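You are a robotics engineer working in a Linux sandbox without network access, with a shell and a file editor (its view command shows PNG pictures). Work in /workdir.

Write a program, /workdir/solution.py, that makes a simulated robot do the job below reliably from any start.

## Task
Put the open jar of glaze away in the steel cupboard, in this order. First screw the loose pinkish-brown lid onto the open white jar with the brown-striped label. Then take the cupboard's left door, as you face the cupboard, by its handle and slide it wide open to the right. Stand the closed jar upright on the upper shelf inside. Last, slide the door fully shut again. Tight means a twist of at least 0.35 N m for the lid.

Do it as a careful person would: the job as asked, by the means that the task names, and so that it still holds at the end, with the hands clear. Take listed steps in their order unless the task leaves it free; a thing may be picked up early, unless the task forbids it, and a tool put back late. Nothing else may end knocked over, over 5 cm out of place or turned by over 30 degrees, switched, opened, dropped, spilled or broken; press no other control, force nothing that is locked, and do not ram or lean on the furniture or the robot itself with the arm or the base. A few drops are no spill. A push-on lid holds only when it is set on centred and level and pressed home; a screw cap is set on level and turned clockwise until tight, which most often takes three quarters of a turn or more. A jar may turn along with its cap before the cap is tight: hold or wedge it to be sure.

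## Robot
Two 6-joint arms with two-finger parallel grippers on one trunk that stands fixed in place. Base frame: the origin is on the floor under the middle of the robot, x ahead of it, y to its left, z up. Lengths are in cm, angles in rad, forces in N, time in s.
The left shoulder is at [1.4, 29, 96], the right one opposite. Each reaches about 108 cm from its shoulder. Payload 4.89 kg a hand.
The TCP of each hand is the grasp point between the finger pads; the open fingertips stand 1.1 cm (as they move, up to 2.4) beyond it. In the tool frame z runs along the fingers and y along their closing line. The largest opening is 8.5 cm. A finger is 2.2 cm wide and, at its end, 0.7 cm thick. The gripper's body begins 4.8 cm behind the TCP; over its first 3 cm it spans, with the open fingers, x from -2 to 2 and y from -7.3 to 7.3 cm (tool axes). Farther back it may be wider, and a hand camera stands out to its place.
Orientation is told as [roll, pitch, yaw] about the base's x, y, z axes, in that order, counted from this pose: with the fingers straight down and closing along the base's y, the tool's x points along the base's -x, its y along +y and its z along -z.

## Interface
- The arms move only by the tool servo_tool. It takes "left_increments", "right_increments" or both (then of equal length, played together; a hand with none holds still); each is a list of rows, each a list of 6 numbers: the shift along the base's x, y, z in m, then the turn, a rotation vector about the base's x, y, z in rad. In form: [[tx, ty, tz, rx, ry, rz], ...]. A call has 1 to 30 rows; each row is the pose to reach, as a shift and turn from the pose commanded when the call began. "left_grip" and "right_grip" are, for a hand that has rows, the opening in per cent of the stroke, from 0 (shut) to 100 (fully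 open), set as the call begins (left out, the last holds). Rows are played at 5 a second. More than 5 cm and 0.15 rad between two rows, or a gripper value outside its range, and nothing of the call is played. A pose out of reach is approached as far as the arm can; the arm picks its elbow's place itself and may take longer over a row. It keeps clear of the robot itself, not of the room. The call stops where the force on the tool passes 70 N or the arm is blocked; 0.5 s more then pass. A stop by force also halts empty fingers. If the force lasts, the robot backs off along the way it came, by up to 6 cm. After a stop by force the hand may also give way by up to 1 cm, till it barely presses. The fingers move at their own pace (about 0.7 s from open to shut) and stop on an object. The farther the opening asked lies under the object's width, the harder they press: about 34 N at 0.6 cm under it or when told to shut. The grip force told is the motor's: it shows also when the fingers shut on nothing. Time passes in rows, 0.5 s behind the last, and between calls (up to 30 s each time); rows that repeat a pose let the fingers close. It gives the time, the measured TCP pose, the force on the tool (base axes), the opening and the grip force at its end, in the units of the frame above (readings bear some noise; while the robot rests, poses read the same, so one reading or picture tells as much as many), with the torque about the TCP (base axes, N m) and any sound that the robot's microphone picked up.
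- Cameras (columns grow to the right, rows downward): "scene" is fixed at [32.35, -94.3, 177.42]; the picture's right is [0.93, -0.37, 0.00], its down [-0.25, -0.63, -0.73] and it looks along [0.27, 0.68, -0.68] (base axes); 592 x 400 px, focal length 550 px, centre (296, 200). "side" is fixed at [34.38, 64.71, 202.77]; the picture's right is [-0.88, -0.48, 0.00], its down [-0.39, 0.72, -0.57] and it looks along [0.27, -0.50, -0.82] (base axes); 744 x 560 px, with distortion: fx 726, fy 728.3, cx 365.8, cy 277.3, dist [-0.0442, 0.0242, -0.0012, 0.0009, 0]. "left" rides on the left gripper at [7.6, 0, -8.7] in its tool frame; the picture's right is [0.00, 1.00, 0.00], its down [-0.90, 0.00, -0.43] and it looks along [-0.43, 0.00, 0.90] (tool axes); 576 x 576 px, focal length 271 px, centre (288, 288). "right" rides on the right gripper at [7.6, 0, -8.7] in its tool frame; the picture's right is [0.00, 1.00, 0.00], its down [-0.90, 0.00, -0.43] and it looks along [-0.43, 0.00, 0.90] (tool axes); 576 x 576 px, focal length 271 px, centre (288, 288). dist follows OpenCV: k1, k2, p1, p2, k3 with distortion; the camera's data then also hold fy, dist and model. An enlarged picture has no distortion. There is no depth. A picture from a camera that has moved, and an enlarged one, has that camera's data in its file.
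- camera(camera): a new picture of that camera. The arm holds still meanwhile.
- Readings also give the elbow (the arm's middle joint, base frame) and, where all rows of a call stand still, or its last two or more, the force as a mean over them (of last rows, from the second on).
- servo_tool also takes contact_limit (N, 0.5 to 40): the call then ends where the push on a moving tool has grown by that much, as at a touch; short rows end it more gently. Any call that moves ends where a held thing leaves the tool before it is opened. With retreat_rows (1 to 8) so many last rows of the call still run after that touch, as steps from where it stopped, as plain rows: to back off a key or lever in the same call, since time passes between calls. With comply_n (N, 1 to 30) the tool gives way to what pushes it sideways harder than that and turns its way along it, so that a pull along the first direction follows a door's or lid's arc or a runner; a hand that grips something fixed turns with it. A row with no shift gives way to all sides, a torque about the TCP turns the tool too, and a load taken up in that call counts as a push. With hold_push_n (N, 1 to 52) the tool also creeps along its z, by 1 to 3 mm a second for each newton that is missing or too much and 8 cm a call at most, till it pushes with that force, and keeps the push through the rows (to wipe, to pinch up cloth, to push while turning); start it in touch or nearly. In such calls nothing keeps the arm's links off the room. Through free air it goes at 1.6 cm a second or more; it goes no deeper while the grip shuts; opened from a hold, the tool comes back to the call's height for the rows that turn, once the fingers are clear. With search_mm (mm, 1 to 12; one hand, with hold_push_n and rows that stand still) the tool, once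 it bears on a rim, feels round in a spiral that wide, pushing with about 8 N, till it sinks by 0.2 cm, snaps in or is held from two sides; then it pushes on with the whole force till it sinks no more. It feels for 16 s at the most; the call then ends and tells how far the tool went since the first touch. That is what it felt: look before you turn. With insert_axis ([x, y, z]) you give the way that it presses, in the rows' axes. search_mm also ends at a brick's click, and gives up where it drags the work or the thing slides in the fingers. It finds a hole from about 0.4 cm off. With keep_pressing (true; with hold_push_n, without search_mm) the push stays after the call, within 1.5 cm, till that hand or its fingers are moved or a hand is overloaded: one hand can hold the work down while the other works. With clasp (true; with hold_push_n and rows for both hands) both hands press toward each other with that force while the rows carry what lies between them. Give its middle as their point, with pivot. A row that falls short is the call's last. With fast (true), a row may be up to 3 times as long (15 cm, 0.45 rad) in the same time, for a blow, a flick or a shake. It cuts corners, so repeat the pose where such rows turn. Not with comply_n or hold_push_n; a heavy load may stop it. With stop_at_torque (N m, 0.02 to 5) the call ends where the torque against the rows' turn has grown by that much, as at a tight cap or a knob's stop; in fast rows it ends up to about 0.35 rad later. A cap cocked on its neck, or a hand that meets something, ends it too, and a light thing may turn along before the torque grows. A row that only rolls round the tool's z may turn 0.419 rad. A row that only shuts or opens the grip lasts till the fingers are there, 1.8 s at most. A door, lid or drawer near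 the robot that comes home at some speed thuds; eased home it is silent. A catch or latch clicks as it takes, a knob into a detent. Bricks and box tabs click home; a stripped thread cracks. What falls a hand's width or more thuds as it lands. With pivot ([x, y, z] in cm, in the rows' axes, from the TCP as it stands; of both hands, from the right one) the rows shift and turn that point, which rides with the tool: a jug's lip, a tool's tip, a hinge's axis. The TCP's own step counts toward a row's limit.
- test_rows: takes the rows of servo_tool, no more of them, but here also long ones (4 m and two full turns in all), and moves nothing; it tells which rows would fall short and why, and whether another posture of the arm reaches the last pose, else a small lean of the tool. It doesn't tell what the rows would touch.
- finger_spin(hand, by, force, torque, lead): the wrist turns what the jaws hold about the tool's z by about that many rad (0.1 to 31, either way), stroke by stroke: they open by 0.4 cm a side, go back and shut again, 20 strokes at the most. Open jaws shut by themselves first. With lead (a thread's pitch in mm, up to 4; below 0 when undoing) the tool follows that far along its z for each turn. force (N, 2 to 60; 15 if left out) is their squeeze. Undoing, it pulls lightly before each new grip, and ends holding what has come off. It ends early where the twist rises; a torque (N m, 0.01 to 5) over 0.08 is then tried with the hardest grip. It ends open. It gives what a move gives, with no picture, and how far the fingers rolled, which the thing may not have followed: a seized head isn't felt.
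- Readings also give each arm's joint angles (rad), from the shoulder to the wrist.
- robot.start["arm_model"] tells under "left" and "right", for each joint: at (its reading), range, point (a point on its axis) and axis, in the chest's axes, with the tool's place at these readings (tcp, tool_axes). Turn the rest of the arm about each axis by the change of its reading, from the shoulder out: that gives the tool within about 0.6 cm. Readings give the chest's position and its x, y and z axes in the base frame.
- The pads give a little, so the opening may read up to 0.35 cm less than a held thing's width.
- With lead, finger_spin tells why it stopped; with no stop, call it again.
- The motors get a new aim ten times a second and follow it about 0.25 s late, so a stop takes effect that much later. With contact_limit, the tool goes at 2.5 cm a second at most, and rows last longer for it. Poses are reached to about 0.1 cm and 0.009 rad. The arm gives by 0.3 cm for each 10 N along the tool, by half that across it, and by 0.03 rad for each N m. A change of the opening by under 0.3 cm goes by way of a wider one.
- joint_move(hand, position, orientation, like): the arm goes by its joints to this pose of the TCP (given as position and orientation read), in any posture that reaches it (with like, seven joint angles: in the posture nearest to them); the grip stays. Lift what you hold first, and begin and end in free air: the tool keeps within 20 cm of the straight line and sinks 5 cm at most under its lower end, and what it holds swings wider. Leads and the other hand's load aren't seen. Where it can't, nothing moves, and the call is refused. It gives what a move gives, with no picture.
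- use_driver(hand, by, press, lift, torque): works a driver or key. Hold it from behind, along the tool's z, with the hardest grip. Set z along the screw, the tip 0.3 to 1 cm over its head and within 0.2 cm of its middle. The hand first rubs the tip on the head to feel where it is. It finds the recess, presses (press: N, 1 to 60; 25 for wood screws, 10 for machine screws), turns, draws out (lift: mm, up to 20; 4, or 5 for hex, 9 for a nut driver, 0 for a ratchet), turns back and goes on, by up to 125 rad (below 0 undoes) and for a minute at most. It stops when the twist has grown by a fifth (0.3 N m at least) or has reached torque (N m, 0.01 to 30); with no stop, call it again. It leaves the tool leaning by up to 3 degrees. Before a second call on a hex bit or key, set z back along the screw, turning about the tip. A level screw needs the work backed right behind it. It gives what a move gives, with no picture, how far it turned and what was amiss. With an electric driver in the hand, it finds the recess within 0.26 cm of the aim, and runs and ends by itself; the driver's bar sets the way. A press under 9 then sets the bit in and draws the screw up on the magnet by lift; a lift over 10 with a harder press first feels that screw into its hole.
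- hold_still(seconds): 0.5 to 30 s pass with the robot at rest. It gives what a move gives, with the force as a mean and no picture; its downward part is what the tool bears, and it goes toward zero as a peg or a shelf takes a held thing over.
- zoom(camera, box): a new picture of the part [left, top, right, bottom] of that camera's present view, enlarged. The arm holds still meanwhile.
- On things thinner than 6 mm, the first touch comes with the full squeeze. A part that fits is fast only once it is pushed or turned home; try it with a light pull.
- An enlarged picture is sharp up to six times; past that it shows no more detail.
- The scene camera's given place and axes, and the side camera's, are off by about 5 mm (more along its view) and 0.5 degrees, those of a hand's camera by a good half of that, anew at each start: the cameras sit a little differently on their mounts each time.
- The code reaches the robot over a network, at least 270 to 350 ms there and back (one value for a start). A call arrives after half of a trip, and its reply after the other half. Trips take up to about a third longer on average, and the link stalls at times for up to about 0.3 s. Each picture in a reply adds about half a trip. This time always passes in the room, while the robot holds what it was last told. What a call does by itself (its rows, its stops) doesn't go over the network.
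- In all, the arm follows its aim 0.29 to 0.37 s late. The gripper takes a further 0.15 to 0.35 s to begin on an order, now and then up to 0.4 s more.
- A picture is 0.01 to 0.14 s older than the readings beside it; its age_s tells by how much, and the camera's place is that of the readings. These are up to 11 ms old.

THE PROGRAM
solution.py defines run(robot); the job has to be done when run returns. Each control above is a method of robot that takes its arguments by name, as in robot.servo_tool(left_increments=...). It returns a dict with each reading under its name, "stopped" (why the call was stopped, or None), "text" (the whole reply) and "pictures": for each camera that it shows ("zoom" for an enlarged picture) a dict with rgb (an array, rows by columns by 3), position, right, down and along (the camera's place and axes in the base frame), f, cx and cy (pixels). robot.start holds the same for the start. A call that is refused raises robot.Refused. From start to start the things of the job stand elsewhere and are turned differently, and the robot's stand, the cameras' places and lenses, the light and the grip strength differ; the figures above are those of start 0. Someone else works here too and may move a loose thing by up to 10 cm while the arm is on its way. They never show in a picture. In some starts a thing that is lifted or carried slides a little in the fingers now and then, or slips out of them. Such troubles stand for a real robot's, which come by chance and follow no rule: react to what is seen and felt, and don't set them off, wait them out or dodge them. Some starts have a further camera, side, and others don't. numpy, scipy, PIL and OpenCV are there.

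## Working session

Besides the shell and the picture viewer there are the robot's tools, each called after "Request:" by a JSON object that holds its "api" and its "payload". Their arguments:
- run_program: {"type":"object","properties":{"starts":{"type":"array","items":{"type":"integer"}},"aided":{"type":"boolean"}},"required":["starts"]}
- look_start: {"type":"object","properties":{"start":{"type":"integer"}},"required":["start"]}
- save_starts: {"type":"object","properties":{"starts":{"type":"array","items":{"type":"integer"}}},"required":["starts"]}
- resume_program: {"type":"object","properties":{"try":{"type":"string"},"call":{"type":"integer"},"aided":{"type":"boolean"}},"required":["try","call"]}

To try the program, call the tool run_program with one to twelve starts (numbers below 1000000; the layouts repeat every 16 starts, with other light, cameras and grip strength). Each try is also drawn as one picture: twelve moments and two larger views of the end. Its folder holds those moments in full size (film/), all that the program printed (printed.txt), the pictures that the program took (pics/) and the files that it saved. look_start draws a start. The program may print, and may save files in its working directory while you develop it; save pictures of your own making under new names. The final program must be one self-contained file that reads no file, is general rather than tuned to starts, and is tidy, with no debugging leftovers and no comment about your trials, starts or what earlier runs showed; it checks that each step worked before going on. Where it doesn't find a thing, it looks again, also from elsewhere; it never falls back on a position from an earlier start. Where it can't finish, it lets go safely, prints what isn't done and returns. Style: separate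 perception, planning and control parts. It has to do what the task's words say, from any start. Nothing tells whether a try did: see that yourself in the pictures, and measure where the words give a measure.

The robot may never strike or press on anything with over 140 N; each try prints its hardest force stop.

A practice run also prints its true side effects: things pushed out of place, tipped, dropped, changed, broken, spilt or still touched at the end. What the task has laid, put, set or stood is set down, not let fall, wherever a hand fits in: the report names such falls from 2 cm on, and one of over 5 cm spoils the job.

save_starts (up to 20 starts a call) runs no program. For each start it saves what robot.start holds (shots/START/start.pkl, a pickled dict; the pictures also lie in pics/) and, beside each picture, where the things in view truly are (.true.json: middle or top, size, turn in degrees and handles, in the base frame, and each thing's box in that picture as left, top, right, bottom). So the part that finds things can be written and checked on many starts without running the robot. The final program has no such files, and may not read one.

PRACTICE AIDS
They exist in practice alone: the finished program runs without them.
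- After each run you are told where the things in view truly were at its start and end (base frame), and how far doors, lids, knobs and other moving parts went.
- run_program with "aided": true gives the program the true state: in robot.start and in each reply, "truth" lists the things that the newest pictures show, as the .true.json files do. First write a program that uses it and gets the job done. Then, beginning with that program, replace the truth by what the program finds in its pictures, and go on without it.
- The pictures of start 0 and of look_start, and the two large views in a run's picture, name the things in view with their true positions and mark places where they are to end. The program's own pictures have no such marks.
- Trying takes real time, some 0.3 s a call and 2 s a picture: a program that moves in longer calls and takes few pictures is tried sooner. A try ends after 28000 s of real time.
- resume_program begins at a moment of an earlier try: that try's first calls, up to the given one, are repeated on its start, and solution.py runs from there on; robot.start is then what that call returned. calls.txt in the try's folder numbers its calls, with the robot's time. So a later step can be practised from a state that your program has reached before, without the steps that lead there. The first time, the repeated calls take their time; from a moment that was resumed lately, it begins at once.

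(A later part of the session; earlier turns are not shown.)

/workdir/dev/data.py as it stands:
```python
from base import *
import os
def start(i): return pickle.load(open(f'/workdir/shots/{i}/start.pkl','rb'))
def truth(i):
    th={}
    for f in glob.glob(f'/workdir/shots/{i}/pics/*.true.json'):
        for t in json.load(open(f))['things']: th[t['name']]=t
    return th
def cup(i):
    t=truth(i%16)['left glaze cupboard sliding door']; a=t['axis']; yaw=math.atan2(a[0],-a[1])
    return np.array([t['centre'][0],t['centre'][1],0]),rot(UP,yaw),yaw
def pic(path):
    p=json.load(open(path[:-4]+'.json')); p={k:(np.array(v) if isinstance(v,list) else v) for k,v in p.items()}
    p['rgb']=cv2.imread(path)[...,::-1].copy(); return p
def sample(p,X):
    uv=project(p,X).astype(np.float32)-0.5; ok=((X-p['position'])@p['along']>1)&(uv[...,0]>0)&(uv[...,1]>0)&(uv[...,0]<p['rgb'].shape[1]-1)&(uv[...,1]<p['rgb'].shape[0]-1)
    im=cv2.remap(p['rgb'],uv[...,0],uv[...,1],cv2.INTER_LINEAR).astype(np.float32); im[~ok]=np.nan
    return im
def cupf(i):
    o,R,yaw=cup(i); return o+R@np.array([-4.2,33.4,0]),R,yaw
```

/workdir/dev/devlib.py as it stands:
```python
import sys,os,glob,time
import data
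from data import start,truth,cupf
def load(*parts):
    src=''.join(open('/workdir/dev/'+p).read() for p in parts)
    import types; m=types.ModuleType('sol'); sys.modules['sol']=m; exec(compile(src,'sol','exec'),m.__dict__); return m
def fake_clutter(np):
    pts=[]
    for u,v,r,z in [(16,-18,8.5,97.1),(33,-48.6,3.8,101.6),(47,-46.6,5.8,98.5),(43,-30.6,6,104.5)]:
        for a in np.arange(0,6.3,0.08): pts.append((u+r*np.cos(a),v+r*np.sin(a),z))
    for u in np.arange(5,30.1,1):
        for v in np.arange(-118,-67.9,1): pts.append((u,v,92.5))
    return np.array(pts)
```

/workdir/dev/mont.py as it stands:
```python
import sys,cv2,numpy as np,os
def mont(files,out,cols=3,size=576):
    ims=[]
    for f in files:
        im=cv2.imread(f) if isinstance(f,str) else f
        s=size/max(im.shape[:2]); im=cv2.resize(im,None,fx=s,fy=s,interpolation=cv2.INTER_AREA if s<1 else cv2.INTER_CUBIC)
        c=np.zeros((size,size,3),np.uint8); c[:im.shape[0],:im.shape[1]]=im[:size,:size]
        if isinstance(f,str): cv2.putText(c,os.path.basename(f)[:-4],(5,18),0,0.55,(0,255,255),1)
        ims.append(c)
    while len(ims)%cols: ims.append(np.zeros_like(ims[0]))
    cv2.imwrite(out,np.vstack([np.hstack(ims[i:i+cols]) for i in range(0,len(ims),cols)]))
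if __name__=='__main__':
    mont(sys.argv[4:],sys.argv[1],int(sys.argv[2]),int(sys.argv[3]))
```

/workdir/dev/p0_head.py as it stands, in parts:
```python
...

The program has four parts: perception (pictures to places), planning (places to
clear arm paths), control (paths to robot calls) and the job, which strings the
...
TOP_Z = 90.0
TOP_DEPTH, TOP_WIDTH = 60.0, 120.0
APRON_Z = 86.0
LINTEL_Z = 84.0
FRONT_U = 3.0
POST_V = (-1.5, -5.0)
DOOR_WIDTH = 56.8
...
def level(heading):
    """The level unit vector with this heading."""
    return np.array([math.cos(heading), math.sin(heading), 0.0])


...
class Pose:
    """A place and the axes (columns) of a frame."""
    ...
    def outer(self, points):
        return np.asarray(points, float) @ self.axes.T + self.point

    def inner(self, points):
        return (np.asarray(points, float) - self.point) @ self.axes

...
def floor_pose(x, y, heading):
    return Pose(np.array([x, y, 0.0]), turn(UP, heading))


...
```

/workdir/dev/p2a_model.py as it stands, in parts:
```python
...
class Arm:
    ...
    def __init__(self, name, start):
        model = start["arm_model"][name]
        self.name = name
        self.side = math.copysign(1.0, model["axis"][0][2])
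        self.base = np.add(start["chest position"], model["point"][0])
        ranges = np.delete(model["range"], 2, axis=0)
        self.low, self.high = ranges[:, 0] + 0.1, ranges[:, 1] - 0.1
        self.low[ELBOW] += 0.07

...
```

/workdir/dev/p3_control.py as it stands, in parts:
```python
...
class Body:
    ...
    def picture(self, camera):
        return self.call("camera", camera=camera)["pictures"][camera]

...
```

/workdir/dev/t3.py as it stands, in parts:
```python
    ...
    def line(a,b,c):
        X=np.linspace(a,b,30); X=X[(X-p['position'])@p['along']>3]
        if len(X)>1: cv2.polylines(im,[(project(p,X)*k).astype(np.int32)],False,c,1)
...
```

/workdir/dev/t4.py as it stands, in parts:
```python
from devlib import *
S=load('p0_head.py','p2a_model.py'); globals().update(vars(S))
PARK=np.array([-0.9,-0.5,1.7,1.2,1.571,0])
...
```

```bash
cd /workdir/dev; python3 - <<'E'
import pickle,numpy as np
s=pickle.load(open('/workdir/shots/0/start.pkl','rb'))
print(s.keys())
for k,p in s['pictures'].items(): print(k,{a:(b if a!='rgb' else (b.shape,b.dtype)) for a,b in p.items()})
import cv2; print(cv2.__version__, hasattr(cv2,'createLineSegmentDetector'))
for i in range(16):
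    s=pickle.load(open(f'/workdir/shots/{i}/start.pkl','rb')); print(i,list(s['pictures']),[ (p['rgb'].shape[:2],round(p['f'])) for p in s['pictures'].values()], s['left_position'],s['right_position'],s['left_orientation'])
E
cat > p1a_view.py <<'E'


# ----------------------------------------------------------------------------
# Perception: pictures become places
# ----------------------------------------------------------------------------

class View:
    """A picture with its camera."""

    def __init__(self, picture, shift=0.0):
        self.rgb = np.asarray(picture["rgb"], np.float32)
        axes = np.column_stack([picture[name] for name in ("right", "down", "along")])
        self.frame = Pose(np.add(picture["position"], shift), axes)
        self.focal = np.array([picture["f"], picture.get("fy") or picture["f"]])
        self.centre = np.array([picture["cx"], picture["cy"]]) - 0.5
        self.lens = picture.get("dist")

    def project(self, points):
        """The pixels of points; those behind the camera land far outside the picture."""
        local = self.frame.inner(points)
        flat = np.where(local[..., 2:] > 1.0, local[..., :2] / np.maximum(local[..., 2:], 1.0), 9.0)
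        return self._distorted(np.clip(flat, -9.0, 9.0)) * self.focal + self.centre

    def on_plane(self, pixels, z):
        """The points at height z that show in these pixels."""
        flat = seen = (np.asarray(pixels, float) - self.centre) / self.focal
        for _ in range(4):
            flat = flat + seen - self._distorted(flat)
        rays = np.concatenate([flat, np.ones_like(flat[..., :1])], axis=-1) @ self.frame.axes.T
        return self.frame.point + rays * (z - self.frame.point[2]) / rays[..., 2:]

    def sample(self, points, image=None, outside=np.nan):
        """The values of the picture, or of an image made from it, at points."""
        return look_up(self.rgb if image is None else image, self.project(points), outside)

    def _distorted(self, flat):
        if self.lens is None:
            return flat
        k1, k2, p1, p2, k3 = self.lens
        x, y = flat[..., 0], flat[..., 1]
        square = np.minimum(x * x + y * y, 1.0)
        gain = 1 + square * (k1 + square * (k2 + square * k3))
        return np.stack([x * gain + 2 * p1 * x * y + p2 * (square + 2 * x * x),
                         y * gain + 2 * p2 * x * y + p1 * (square + 2 * y * y)], axis=-1)


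def look_up(image, pixels, outside):
    """An image's values at pixels, which come in rows and columns."""
    grid = pixels.astype(np.float32).reshape(-1, pixels.shape[-2], 2)
    values = cv2.remap(image, grid, None, cv2.INTER_LINEAR, borderValue=(outside,) * 4)
    return values.reshape(pixels.shape[:-1] + image.shape[2:])


def blurred(image, sigma):
    return cv2.GaussianBlur(image, (0, 0), sigma)


def slopes(image):
    """An image's change along its rows and down its columns."""
    return (cv2.Sobel(image, cv2.CV_32F, 1, 0, scale=0.125),
            cv2.Sobel(image, cv2.CV_32F, 0, 1, scale=0.125))


def edge_field(view, tolerance):
    """Two channels that tell how clear the edge in each pixel is and how it runs."""
    across, down = slopes(blurred(np.log(view.rgb.mean(axis=-1) + 30.0), 0.8))
    doubled = np.dstack([across ** 2 - down ** 2, 2 * across * down])
    return blurred(doubled / (across ** 2 + down ** 2 + 0.012 ** 2)[..., None], tolerance)
E
cat > t5.py <<'E'
from devlib import *
import numpy as np,cv2,pickle
from mont import mont
m=load('p0_head.py','p1a_view.py')
L=[((0,0,90),(0,-120,90)),((0,0,86),(0,-120,86)),((0,0,90),(60,0,90)),((60,0,90),(60,-120,90)),((0,-120,90),(60,-120,90)),
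((3,-1.5,15),(3,-1.5,84)),((3,-5,19),(3,-5,84)),((3.4,-61.8,20),(3.4,-61.8,84)),((3,-5,15),(3,-115,15)),((3,-5,19),(3,-115,19)),((3,-115,19),(3,-115,84)),((3,-118.5,15),(3,-118.5,84)),((-0.6,-9,59),(-0.6,-9,67)),((-0.6,-111,59),(-0.6,-111,67))]
ims=[]
for i,cam in [(0,'left'),(0,'right'),(2,'left'),(1,'scene'),(4,'scene'),(0,'side')]:
    s=start(i); o,R,yaw=cupf(i); v=m.View(s['pictures'][cam]); im=cv2.resize(np.clip(v.rgb[...,::-1]*1.4,0,255).astype(np.uint8),None,fx=2,fy=2,interpolation=cv2.INTER_CUBIC)
    for a,b in L:
        for p in v.project(np.linspace(a,b,25)@R.T+o): cv2.circle(im,tuple(np.round((p+.5)*2-.5).astype(int).tolist()),1,(0,0,255),-1)
    ims.append(im)
mont(ims,'/workdir/view/m.png',3,660)
ims=[]
for i,cam in [(0,'left'),(0,'right'),(2,'left'),(1,'scene'),(4,'scene'),(0,'side')]:
    v=m.View(start(i)['pictures'][cam]); e=m.edge_field(v,0.6); ims.append(np.repeat((np.linalg.norm(e,axis=-1)*255).astype(np.uint8)[...,None],3,-1))
mont(ims,'/workdir/view/m2.png',3,600)
E
python3 t5.py
```

```text
dict_keys(['stopped', 'text', 'time', 'left_position', 'left_orientation', 'left_wrist_force', 'left_wrist_torque', 'left_width', 'left_gripper_force', 'left_joint angles', 'left_elbow', 'right_position', 'right_orientation', 'right_wrist_force', 'right_wrist_torque', 'right_width', 'right_gripper_force', 'right_joint angles', 'right_elbow', 'chest position', 'chest axes', 'pictures', 'arm_model'])
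scene {'position': array([ 32.35, -94.3 , 177.42]), 'right': array([ 0.9279, -0.3729,  0.    ]), 'down': array([-0.2542, -0.6325, -0.7317]), 'along': array([ 0.2728,  0.6789, -0.6817]), 'f': 549.5, 'cx': 296.0, 'cy': 200.0, 'age_s': 0.023, 'rgb': ((400, 592, 3), dtype('uint8'))}
right {'position': array([ 38.71, -31.47, 131.4 ]), 'right': array([-2.e-04,  1.e+00, -4.e-04]), 'down': array([9.026e-01, 4.000e-04, 4.305e-01]), 'along': array([ 4.305e-01, -3.000e-04, -9.026e-01]), 'f': 271.2, 'cx': 288.0, 'cy': 288.0, 'age_s': 0.02, 'rgb': ((576, 576, 3), dtype('uint8'))}
left {'position': array([ 37.71,  13.94, 132.37]), 'right': array([ 2.e-04,  1.e+00, -6.e-04]), 'down': array([9.025e-01, 1.000e-04, 4.307e-01]), 'along': array([ 4.307e-01, -6.000e-04, -9.025e-01]), 'f': 271.2, 'cx': 288.0, 'cy': 288.0, 'age_s': 0.038, 'rgb': ((576, 576, 3), dtype('uint8'))}
side {'position': array([ 34.38,  64.71, 202.77]), 'right': array([-0.8794, -0.4762,  0.    ]), 'down': array([-0.3909,  0.7218, -0.5711]), 'along': array([ 0.272 , -0.5022, -0.8208]), 'f': 726.0, 'cx': 365.8, 'cy': 277.3, 'fy': 728.3, 'dist': array([-0.0442,  0.0242, -0.0012,  0.0009,  0.    ]), 'model': 'radial', 'age_s': 0.021, 'rgb': ((560, 744, 3), dtype('uint8'))}
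4.12.0 True
0 ['scene', 'right', 'left', 'side'] [((400, 592), 550), ((576, 576), 271), ((576, 576), 271), ((560, 744), 726)] [45.34, 13.97, 123.71] [46.43, -31.43, 122.78] [0.0, 0.0, 0.0]
1 ['scene', 'right', 'left', 'side'] [((400, 592), 388), ((576, 576), 271), ((576, 576), 271), ((560, 744), 728)] [46.52, 9.34, 115.84] [54.75, -32.06, 120.72] [0.0, 0.0, 0.0]
2 ['scene', 'right', 'left', 'side'] [((400, 592), 550), ((576, 576), 271), ((576, 576), 271), ((560, 744), 728)] [14.1, 78.69, 114.54] [38.81, 0.35, 119.81] [0.0, 0.0, 0.0]
3 ['scene', 'right', 'left', 'side'] [((400, 592), 550), ((576, 576), 271), ((576, 576), 271), ((560, 744), 577)] [38.34, 6.11, 120.54] [56.0, -42.16, 116.94] [0.0, 0.0, 0.0]
4 ['scene', 'right', 'left', 'side'] [((400, 592), 550), ((576, 576), 271), ((576, 576), 271), ((560, 744), 728)] [46.9, 6.98, 115.53] [48.33, -28.38, 124.66] [0.0, 0.0, 0.0]
5 ['scene', 'right', 'left', 'side'] [((400, 592), 550), ((576, 576), 271), ((576, 576), 271), ((560, 744), 728)] [45.95, 11.85, 116.93] [49.89, -25.56, 121.77] [0.0, 0.0, -0.001]
6 ['scene', 'right', 'left', 'side'] [((400, 592), 550), ((576, 576), 271), ((576, 576), 271), ((560, 744), 606)] [44.73, 15.76, 124.44] [45.96, -32.1, 115.69] [0.0, 0.0, 0.0]
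7 ['scene', 'right', 'left', 'side'] [((400, 592), 550), ((576, 576), 271), ((576, 576), 271), ((560, 744), 728)] [38.8, 0.75, 124.23] [45.42, -32.84, 123.78] [0.0, 0.0, 0.0]
8 ['scene', 'right', 'left', 'side'] [((400, 592), 401), ((576, 576), 271), ((576, 576), 271), ((560, 744), 728)] [46.33, 10.06, 120.78] [48.12, -28.8, 115.15] [0.0, 0.0, 0.0]
9 ['scene', 'right', 'left', 'side'] [((400, 592), 550), ((576, 576), 271), ((576, 576), 271), ((560, 744), 728)] [45.33, 13.98, 119.59] [45.44, -32.81, 121.22] [0.0, 0.0, 0.0]
10 ['scene', 'right', 'left', 'side'] [((400, 592), 550), ((576, 576), 271), ((576, 576), 271), ((560, 744), 528)] [37.73, 8.93, 125.07] [51.26, -34.77, 121.04] [0.0, 0.0, 0.0]
11 ['scene', 'right', 'left', 'side'] [((400, 592), 550), ((576, 576), 271), ((576, 576), 271), ((560, 744), 728)] [46.57, 8.94, 116.56] [43.91, -34.83, 115.29] [0.0, 0.0, 0.0]
12 ['scene', 'right', 'left', 'side'] [((400, 592), 550), ((576, 576), 271), ((576, 576), 271), ((560, 744), 728)] [54.15, 14.51, 116.86] [47.63, -29.54, 115.51] [0.0, 0.0, 0.0]
13 ['scene', 'right', 'left', 'side'] [((400, 592), 550), ((576, 576), 271), ((576, 576), 271), ((560, 744), 530)] [37.27, 10.72, 124.81] [43.97, -34.77, 124.84] [0.0, 0.0, 0.0]
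14 ['scene', 'right', 'left', 'side'] [((400, 592), 550), ((576, 576), 271), ((576, 576), 271), ((560, 744), 494)] [46.97, 6.5, 114.67] [52.59, -40.25, 117.19] [0.0, 0.0, 0.0]
15 ['scene', 'right', 'left', 'side'] [((400, 592), 550), ((576, 576), 271), ((576, 576), 271), ((560, 744), 728)] [38.42, 5.47, 120.59] [44.09, -34.61, 123.96] [0.0, 0.0, 0.0]
```

View /workdir/view/m.png

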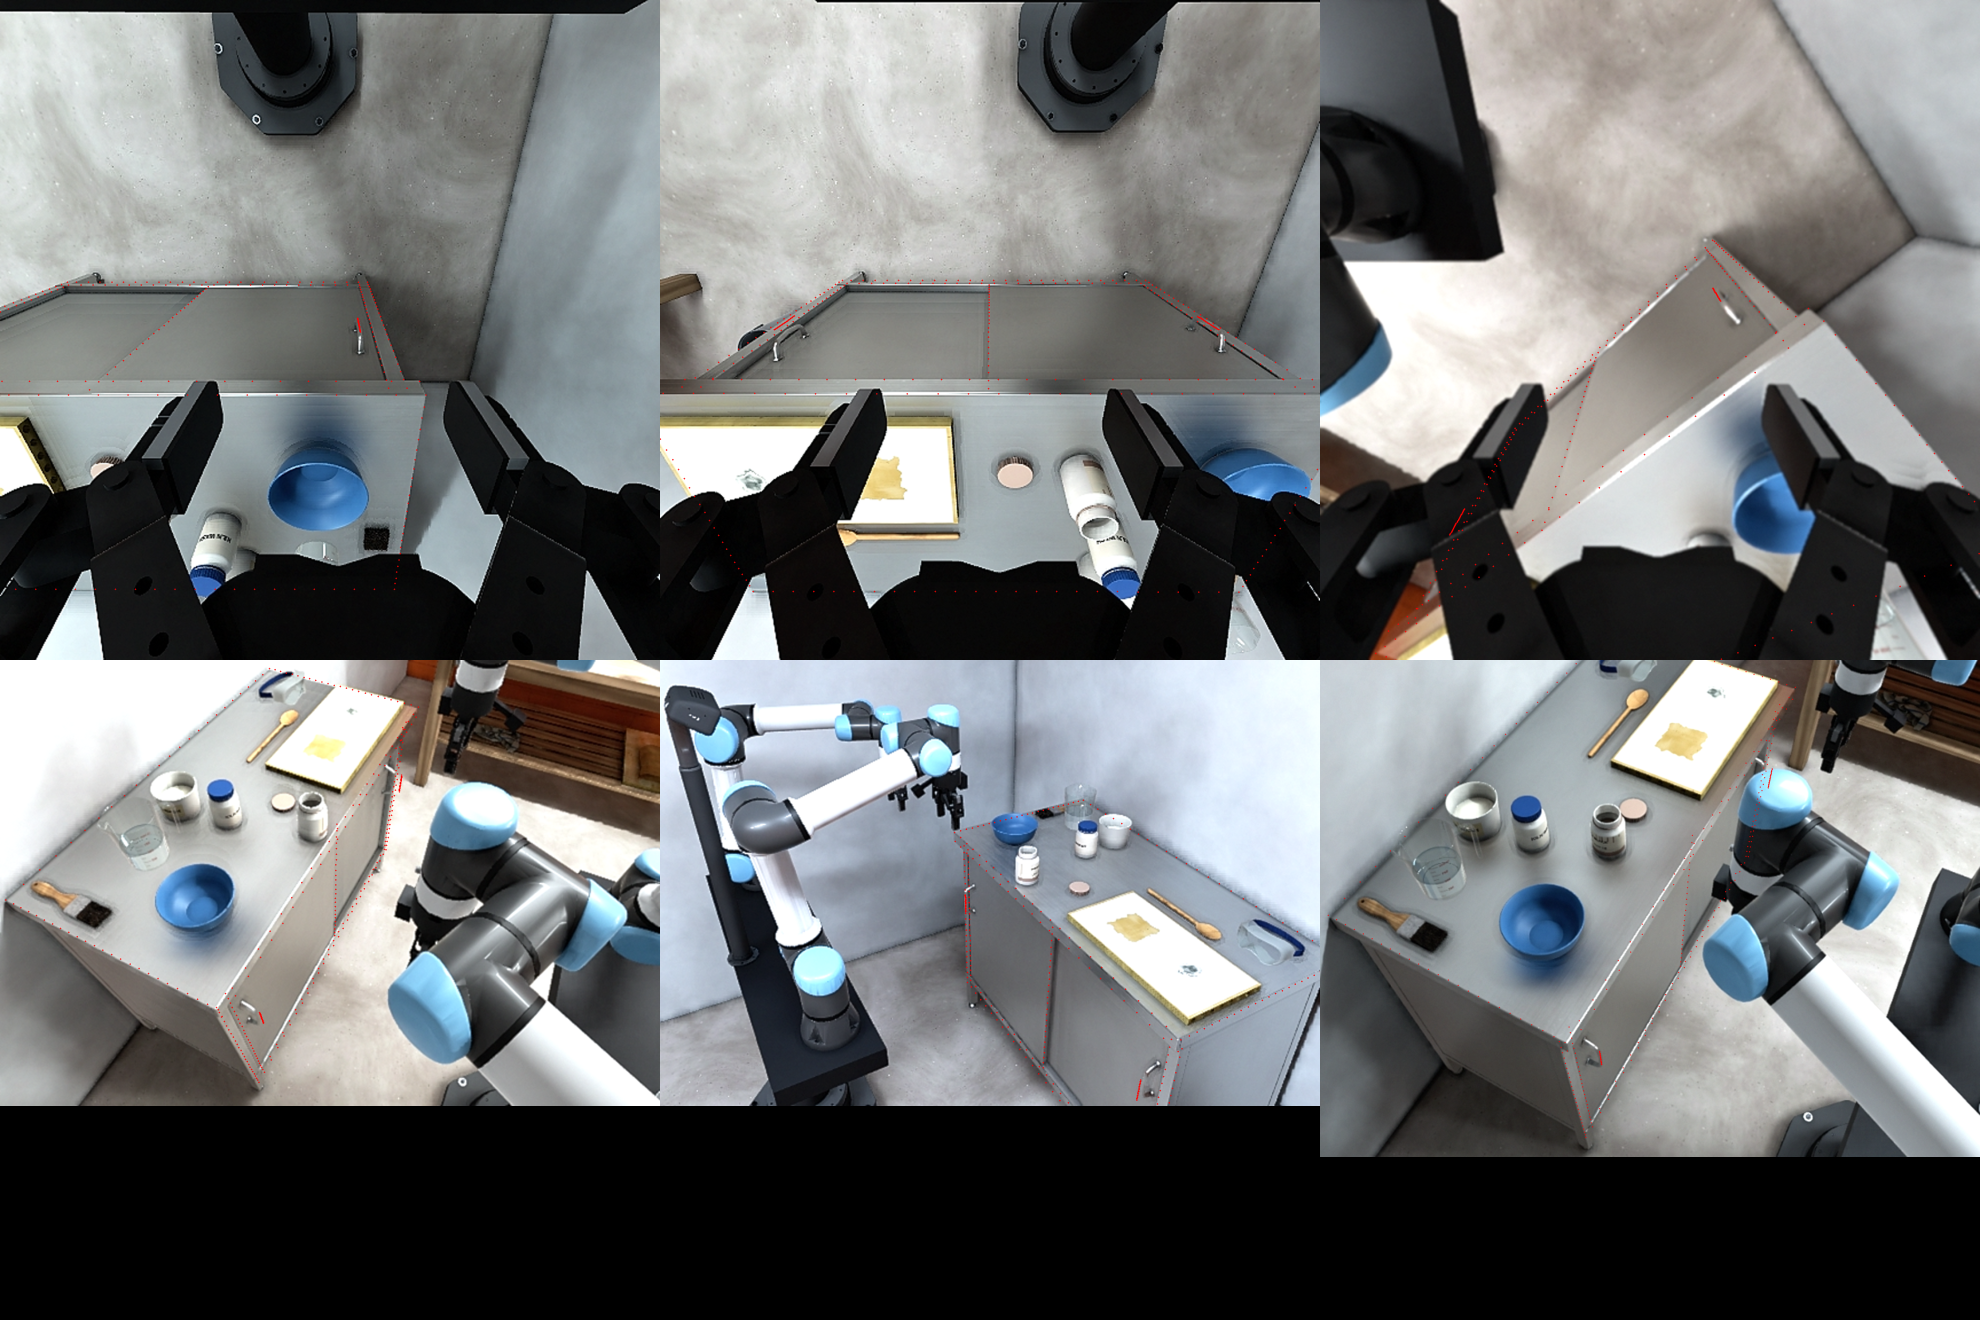

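View /workdir/view/m2.png

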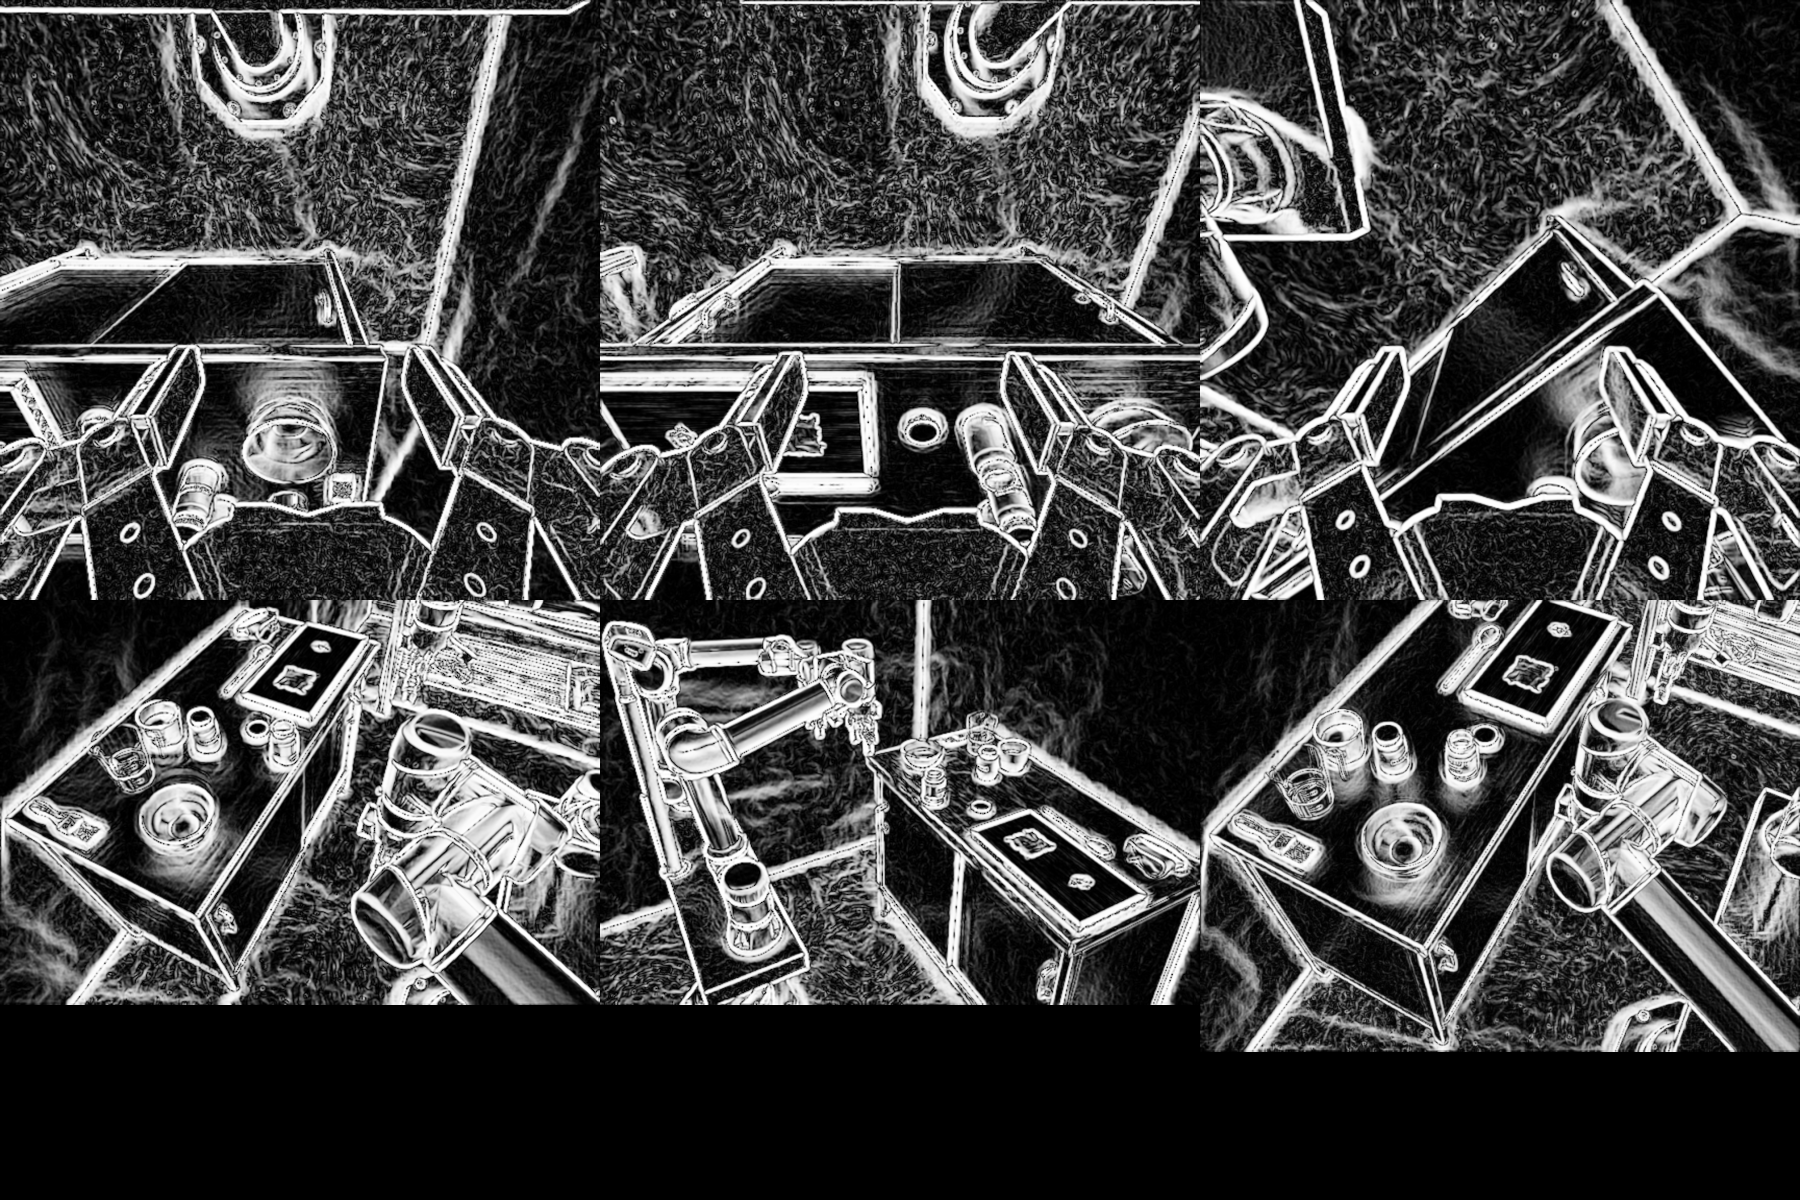

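```bash
cd /workdir/dev; cat > p1b_cupboard.py <<'E'


def cupboard_edges():
    """Short strokes (first and last points) along the straight edges of the shut cupboard."""
    far, seam = -TOP_WIDTH, POST_V[1] - DOOR_WIDTH
    lines = [((0, 0, z), (0, far, z), 30) for z in (TOP_Z, APRON_Z)]
    lines += [((0, v, TOP_Z), (TOP_DEPTH, v, TOP_Z), 20) for v in (0, far)]
    lines += [((TOP_DEPTH, 0, TOP_Z), (TOP_DEPTH, far, TOP_Z), 20),
              ((FRONT_U, POST_V[1], SILL_Z), (FRONT_U, far - POST_V[1], SILL_Z), 15)]
    lines += [((FRONT_U, v, SILL_Z), (FRONT_U, v, LINTEL_Z - 4), 14)
              for v in (*POST_V, seam, far - POST_V[0], far - POST_V[1])]
    points = [np.linspace(start, end, count + 1) for start, end, count in lines]
    return (np.concatenate([line[:-1] for line in points]),
            np.concatenate([line[1:] for line in points]))


class CupboardMatch:
    """Tells how well the cupboard's edges fit some views at a place (x, y, heading)."""

    def __init__(self, views, tolerance):
        self.views = views
        self.fields = [edge_field(view, tolerance) for view in views]
        self.strokes = np.stack(cupboard_edges())

    def scores(self, places):
        x, y, heading = np.atleast_2d(places).T[:, :, None, None]
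        u, v, z = np.moveaxis(self.strokes, -1, 0)
        points = np.stack([x + u * np.cos(heading) - v * np.sin(heading),
                           y + u * np.sin(heading) + v * np.cos(heading), z + 0 * x], axis=-1)
        total = 0.0
        for view, edges in zip(self.views, self.fields):
            first, last = np.moveaxis(view.project(points), 1, 0)
            doubled = 2 * np.arctan2(*(last - first).T[::-1]).T
            seen = look_up(edges, (first + last) / 2, 0.0)
            total -= (seen[..., 0] * np.cos(doubled) + seen[..., 1] * np.sin(doubled)).mean(axis=1)
        return total / len(self.views)

    def refined(self, place, reach):
        """The best place within about that reach, and its score."""
        offsets = np.array(list(itertools.product((-1, 0, 1), repeat=3))) * [1.0, 1.0, 0.015]
        for step in reach * np.repeat([0.5, 0.25, 0.1, 0.04], 3):
            places = place + step * offsets
            places[:, :2] -= step * offsets[:, 2:] * level(place[2])[:2] * TOP_WIDTH / 2
            scores = self.scores(places)
            place = places[scores.argmax()]
        return place, scores.max()


def front_guesses(view):
    """Places of the cupboard that would put its top's front edge on a line in the view."""
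    grey = np.clip(1.5 * view.rgb.mean(axis=-1), 0, 255).astype(np.uint8)
    segments = cv2.createLineSegmentDetector().detect(grey)[0].reshape(-1, 2, 2)
    segments = segments[np.argsort(-np.linalg.norm(segments[:, 1] - segments[:, 0], axis=1))[:60]]
    for first, last in view.on_plane(segments, TOP_Z)[..., :2]:
        length, middle = np.linalg.norm(last - first), (first + last) / 2
        inward = (last - first)[::-1] * (1, -1) / length
        inward *= np.sign(inward @ middle)
        if 8.0 < length < 1.1 * TOP_WIDTH and 30.0 < inward @ middle < 120.0:
            corners = middle + np.arange(0, TOP_WIDTH, 2.0)[:, None] * inward[::-1] * (-1, 1)
            yield np.column_stack([corners, np.full(len(corners), math.atan2(*inward[::-1]))])


def find_cupboard(views):
    """The cupboard's axes and the score of the fit."""
    rough, fine = CupboardMatch(views, 2.5), CupboardMatch(views, 1.0)
    guesses = []
    for places in itertools.chain(*map(front_guesses, views)):
        scores = rough.scores(places)
        guesses.append((scores.max(), tuple(places[scores.argmax()])))
    fits = [fine.refined(rough.refined(np.array(place), 4.0)[0], 1.5)
            for _, place in sorted(guesses, reverse=True)[:10]]
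    place, score = max(fits, key=lambda fit: fit[1], default=((0.0, 0.0, 0.0), 0.0))
    return floor_pose(*place), score


def refine_cupboard(cupboard, views):
    """The cupboard's axes after a closer look, and the score of the fit."""
    place = np.array([*cupboard.point[:2], cupboard.heading])
    place, _ = CupboardMatch(views, 2.5).refined(place, 2.0)
    place, score = CupboardMatch(views, 1.0).refined(place, 1.0)
    return floor_pose(*place), score
E
sed -i 's/^LINTEL_Z = 84.0/LINTEL_Z, SILL_Z = 84.0, 19.0/' p0_head.py
cat > t6.py <<'E'
from devlib import *
import numpy as np,cv2,pickle,math
m=load('p0_head.py','p1a_view.py','p1b_cupboard.py')
S=[(i,start(i)) for i in range(16)]+[(int(f.split('start')[1].split('/')[0]),pickle.load(open(f,'rb'))[0]) for f in sorted(glob.glob('/workdir/runs/010_*/log.pkl'))]
for i,s in S:
    o,R,yaw=cupf(i); out=[]
    for cams in (['scene','left','right','side'],['scene','left','right'],['left','right'],['scene']):
        t=time.time(); C,sc=m.find_cupboard([m.View(s['pictures'][c]) for c in cams if c in s['pictures']])
        e=R.T@(C.outer([0,-40,0])-(o+R@[0,-40,0])); out.append(f'{e[0]:6.2f} {e[1]:6.2f} {math.degrees(C.heading-yaw):6.2f} s{sc:.2f} {time.time()-t:.1f}s')
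    print(f'{i:2d}','side' in s['pictures'],' | '.join(out))
E
python3 t6.py
```

```text
 0 True   0.06   0.15   0.02 s0.41 1.7s |   0.11  -0.05   0.16 s0.35 1.0s |   0.03   0.07   0.06 s0.44 0.6s |   0.74  -0.92  -0.17 s0.32 0.2s
 1 True  -0.00   0.44   0.12 s0.43 1.6s |  -0.10   0.46   0.22 s0.46 1.0s |  -0.42   0.27   0.46 s0.41 0.6s |   0.53   0.63  -0.19 s0.69 0.2s
 2 True   0.69  -0.17  -0.52 s0.39 1.7s |   1.00   0.11  -0.65 s0.32 1.1s |  -0.01  -0.04  -0.21 s0.32 0.6s |   1.21  -0.10  -0.55 s0.42 0.2s
 3 True  -0.51  -0.16  -0.22 s0.42 1.5s |  -0.72  -0.31  -0.14 s0.36 0.9s |  -0.52  -0.35  -0.11 s0.38 0.5s |  -1.31  -0.67  -0.16 s0.38 0.2s
 4 True  -0.14  -0.09  -0.07 s0.40 1.5s |  -0.28  -0.05   0.05 s0.42 0.9s |  -0.38  -0.21   0.13 s0.38 0.5s |   2.26   2.26   0.76 s0.49 0.2s
 5 True  -0.20  -0.68   0.09 s0.39 1.5s |  -0.20  -0.32   0.08 s0.37 0.9s |  -0.21  -0.29   0.01 s0.38 0.5s |  -0.18  -0.15   0.29 s0.36 0.2s
 6 True   0.10  -0.04   0.09 s0.35 1.5s |   0.07   0.07  -0.13 s0.32 0.9s |   0.13   0.03  -0.04 s0.37 0.5s |  -0.27  -3.31  -0.26 s0.39 0.2s
 7 True   0.02   0.46   0.11 s0.36 1.5s |  -0.18   0.24   0.40 s0.32 1.0s |  -0.07   0.40   0.28 s0.40 0.5s |  -1.21  -0.97   0.17 s0.31 0.2s
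 8 True  -0.53   0.24   0.04 s0.41 1.5s |  -0.41  -0.30   0.29 s0.39 1.0s |  -0.35  -0.60   0.48 s0.36 0.5s |  -1.04   0.29  -0.45 s0.58 0.2s
 9 True   0.02  -0.20   0.04 s0.33 1.5s |   0.22  -0.29   0.00 s0.33 0.9s |   0.07  -0.27   0.02 s0.34 0.5s |   0.44   0.14   0.15 s0.34 0.2s
10 True  -0.25  -0.15  -0.14 s0.40 1.5s |  -0.07   0.07  -0.35 s0.36 1.0s |  -0.15   0.11  -0.36 s0.39 0.5s |   0.07  -2.65  -0.65 s0.41 0.2s
11 True  -0.33   0.11   0.17 s0.35 1.4s |  -0.29   0.28   0.19 s0.31 0.9s |  -0.23   0.14   0.18 s0.32 0.5s |  67.41 115.34 -26.39 s0.35 0.2s
12 True   0.27  -0.19  -0.07 s0.38 1.4s |   0.22  -0.54   0.17 s0.37 0.8s |   0.28  -0.47   0.09 s0.33 0.5s |   3.00   5.54   0.85 s0.50 0.2s
13 True  -0.14   0.08   0.11 s0.45 1.5s |  -0.27   0.03   0.08 s0.39 0.9s |  -0.16  -0.01   0.12 s0.40 0.5s |  -0.64  -0.09   0.33 s0.40 0.2s
14 True   0.01  -0.15   0.08 s0.31 1.3s |   2.09  -0.16  -0.43 s0.26 0.8s |   0.01  -0.18   0.08 s0.34 0.5s |   5.79  -0.54  -0.28 s0.47 0.2s
15 True  -0.37   0.00   0.20 s0.42 1.4s |  -0.41  -0.33   0.39 s0.34 0.9s |  -0.08  -0.60   0.66 s0.38 0.5s |  -0.47   2.02   0.29 s0.37 0.2s
16 True  -0.06   0.20  -0.21 s0.33 1.5s |  -0.65   0.18  -0.05 s0.31 0.9s |  -0.67   0.19  -0.09 s0.42 0.5s |   0.00  -2.60   0.34 s0.29 0.2s
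19 True  -0.04   0.16  -0.08 s0.41 1.4s |   0.08  -0.04   0.11 s0.32 0.9s |   0.04  -0.14   0.37 s0.38 0.5s |   0.15  -2.94  -0.20 s0.40 0.2s
20 True  -0.23  -0.20   0.14 s0.37 1.4s |  -0.19  -0.23   0.25 s0.37 0.9s |   0.08  -0.28   0.07 s0.37 0.5s |  -1.25   0.38  -0.45 s0.61 0.2s
27 True   0.07  -0.75  -0.02 s0.40 1.4s |  -0.07  -0.74  -0.08 s0.44 0.9s |  -0.16  -0.85   0.00 s0.38 0.5s |   0.34  -0.91   0.05 s0.60 0.2s
28 True  -0.21  -0.65   0.24 s0.41 1.4s |  -0.14  -0.83   0.40 s0.40 0.8s |  -0.31  -0.71   0.32 s0.40 0.5s |   0.47  -0.93   0.02 s0.51 0.2s
29 True   0.25   0.31  -0.20 s0.40 1.5s |  -0.06   0.44  -0.12 s0.43 0.9s |  -0.20  -0.22   0.24 s0.38 0.5s |  -0.18   0.92  -0.04 s0.67 0.2s
33 True  -0.46   0.01  -0.11 s0.41 1.5s |  -0.35   0.02  -0.11 s0.45 0.9s |   0.59  -0.07   1.81 s0.37 0.5s |  -0.05  -0.34  -0.13 s0.69 0.2s
34 True   0.92   0.24   0.13 s0.36 1.6s |   0.15   0.33  -0.03 s0.34 1.0s |   0.06   0.37  -0.23 s0.34 0.5s |  -1.24   0.16  -0.12 s0.45 0.2s
38 True  -0.04   0.12  -0.07 s0.36 1.4s |  -0.02   0.19  -0.08 s0.35 1.0s |  -0.00   0.12  -0.08 s0.38 0.6s |  67.78 121.21 -20.66 s0.37 0.2s
46 True  -0.15  -0.14   0.15 s0.31 1.4s |  -0.30  -0.22   0.19 s0.27 0.9s |  -0.37  -0.14   0.25 s0.35 0.5s |  67.24 112.07 -25.13 s0.33 0.2s
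47 True  -0.16   0.54  -0.37 s0.35 1.5s |  -0.21   0.00  -0.05 s0.32 1.0s |   0.08  -0.96   2.42 s0.31 0.6s |  -0.20   0.01  -0.09 s0.39 0.2s
56 True   0.29   0.41   0.15 s0.37 1.6s |   0.21   0.34   0.34 s0.35 1.0s |   0.13   0.33   0.32 s0.40 0.5s |  -1.44   0.87   0.17 s0.36 0.2s
```

```bash
cd /workdir/dev; cat > t7.py <<'E'
from devlib import *
import numpy as np,cv2,pickle,math
from mont import mont
m=load('p0_head.py','p1a_view.py')
ims=[]
for f in sorted(glob.glob('/workdir/runs/010_*/log.pkl'))[:4]:
    s,w,log=pickle.load(open(f,'rb')); tag,p,P,A,op,tr=log[1]; v=m.View(p); T=m.Pose(P,A)
    print(op,T.inner(v.frame.point))
    x0,y0,k=60,310,6
    im=cv2.resize((255*(v.rgb[y0:y0+160,x0:x0+160,::-1]/255)**0.5).astype(np.uint8),None,fx=k,fy=k,interpolation=cv2.INTER_CUBIC)
    for X in [(a,-b,c) for a in(1.1,-1.1) for b in (4.26,4.96) for c in (1.1,-2.6)]:
        q=(v.project(T.outer([X]))[0]+.5-[x0,y0])*k; cv2.circle(im,tuple(q.round().astype(int).tolist()),3,(0,0,255),-1)
    ims.append(im)
mont(ims,'/workdir/view/m.png',2,800)
E
python3 t7.py
```

```text
8.48 [ 7.68732464  0.08456859 -8.61570589]
8.53 [ 7.62752361e+00 -4.07295715e-03 -8.58432100e+00]
8.5 [ 7.70617727 -0.0527437  -8.62820665]
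8.53 [ 7.61187087 -0.10416344 -8.60773326]
```

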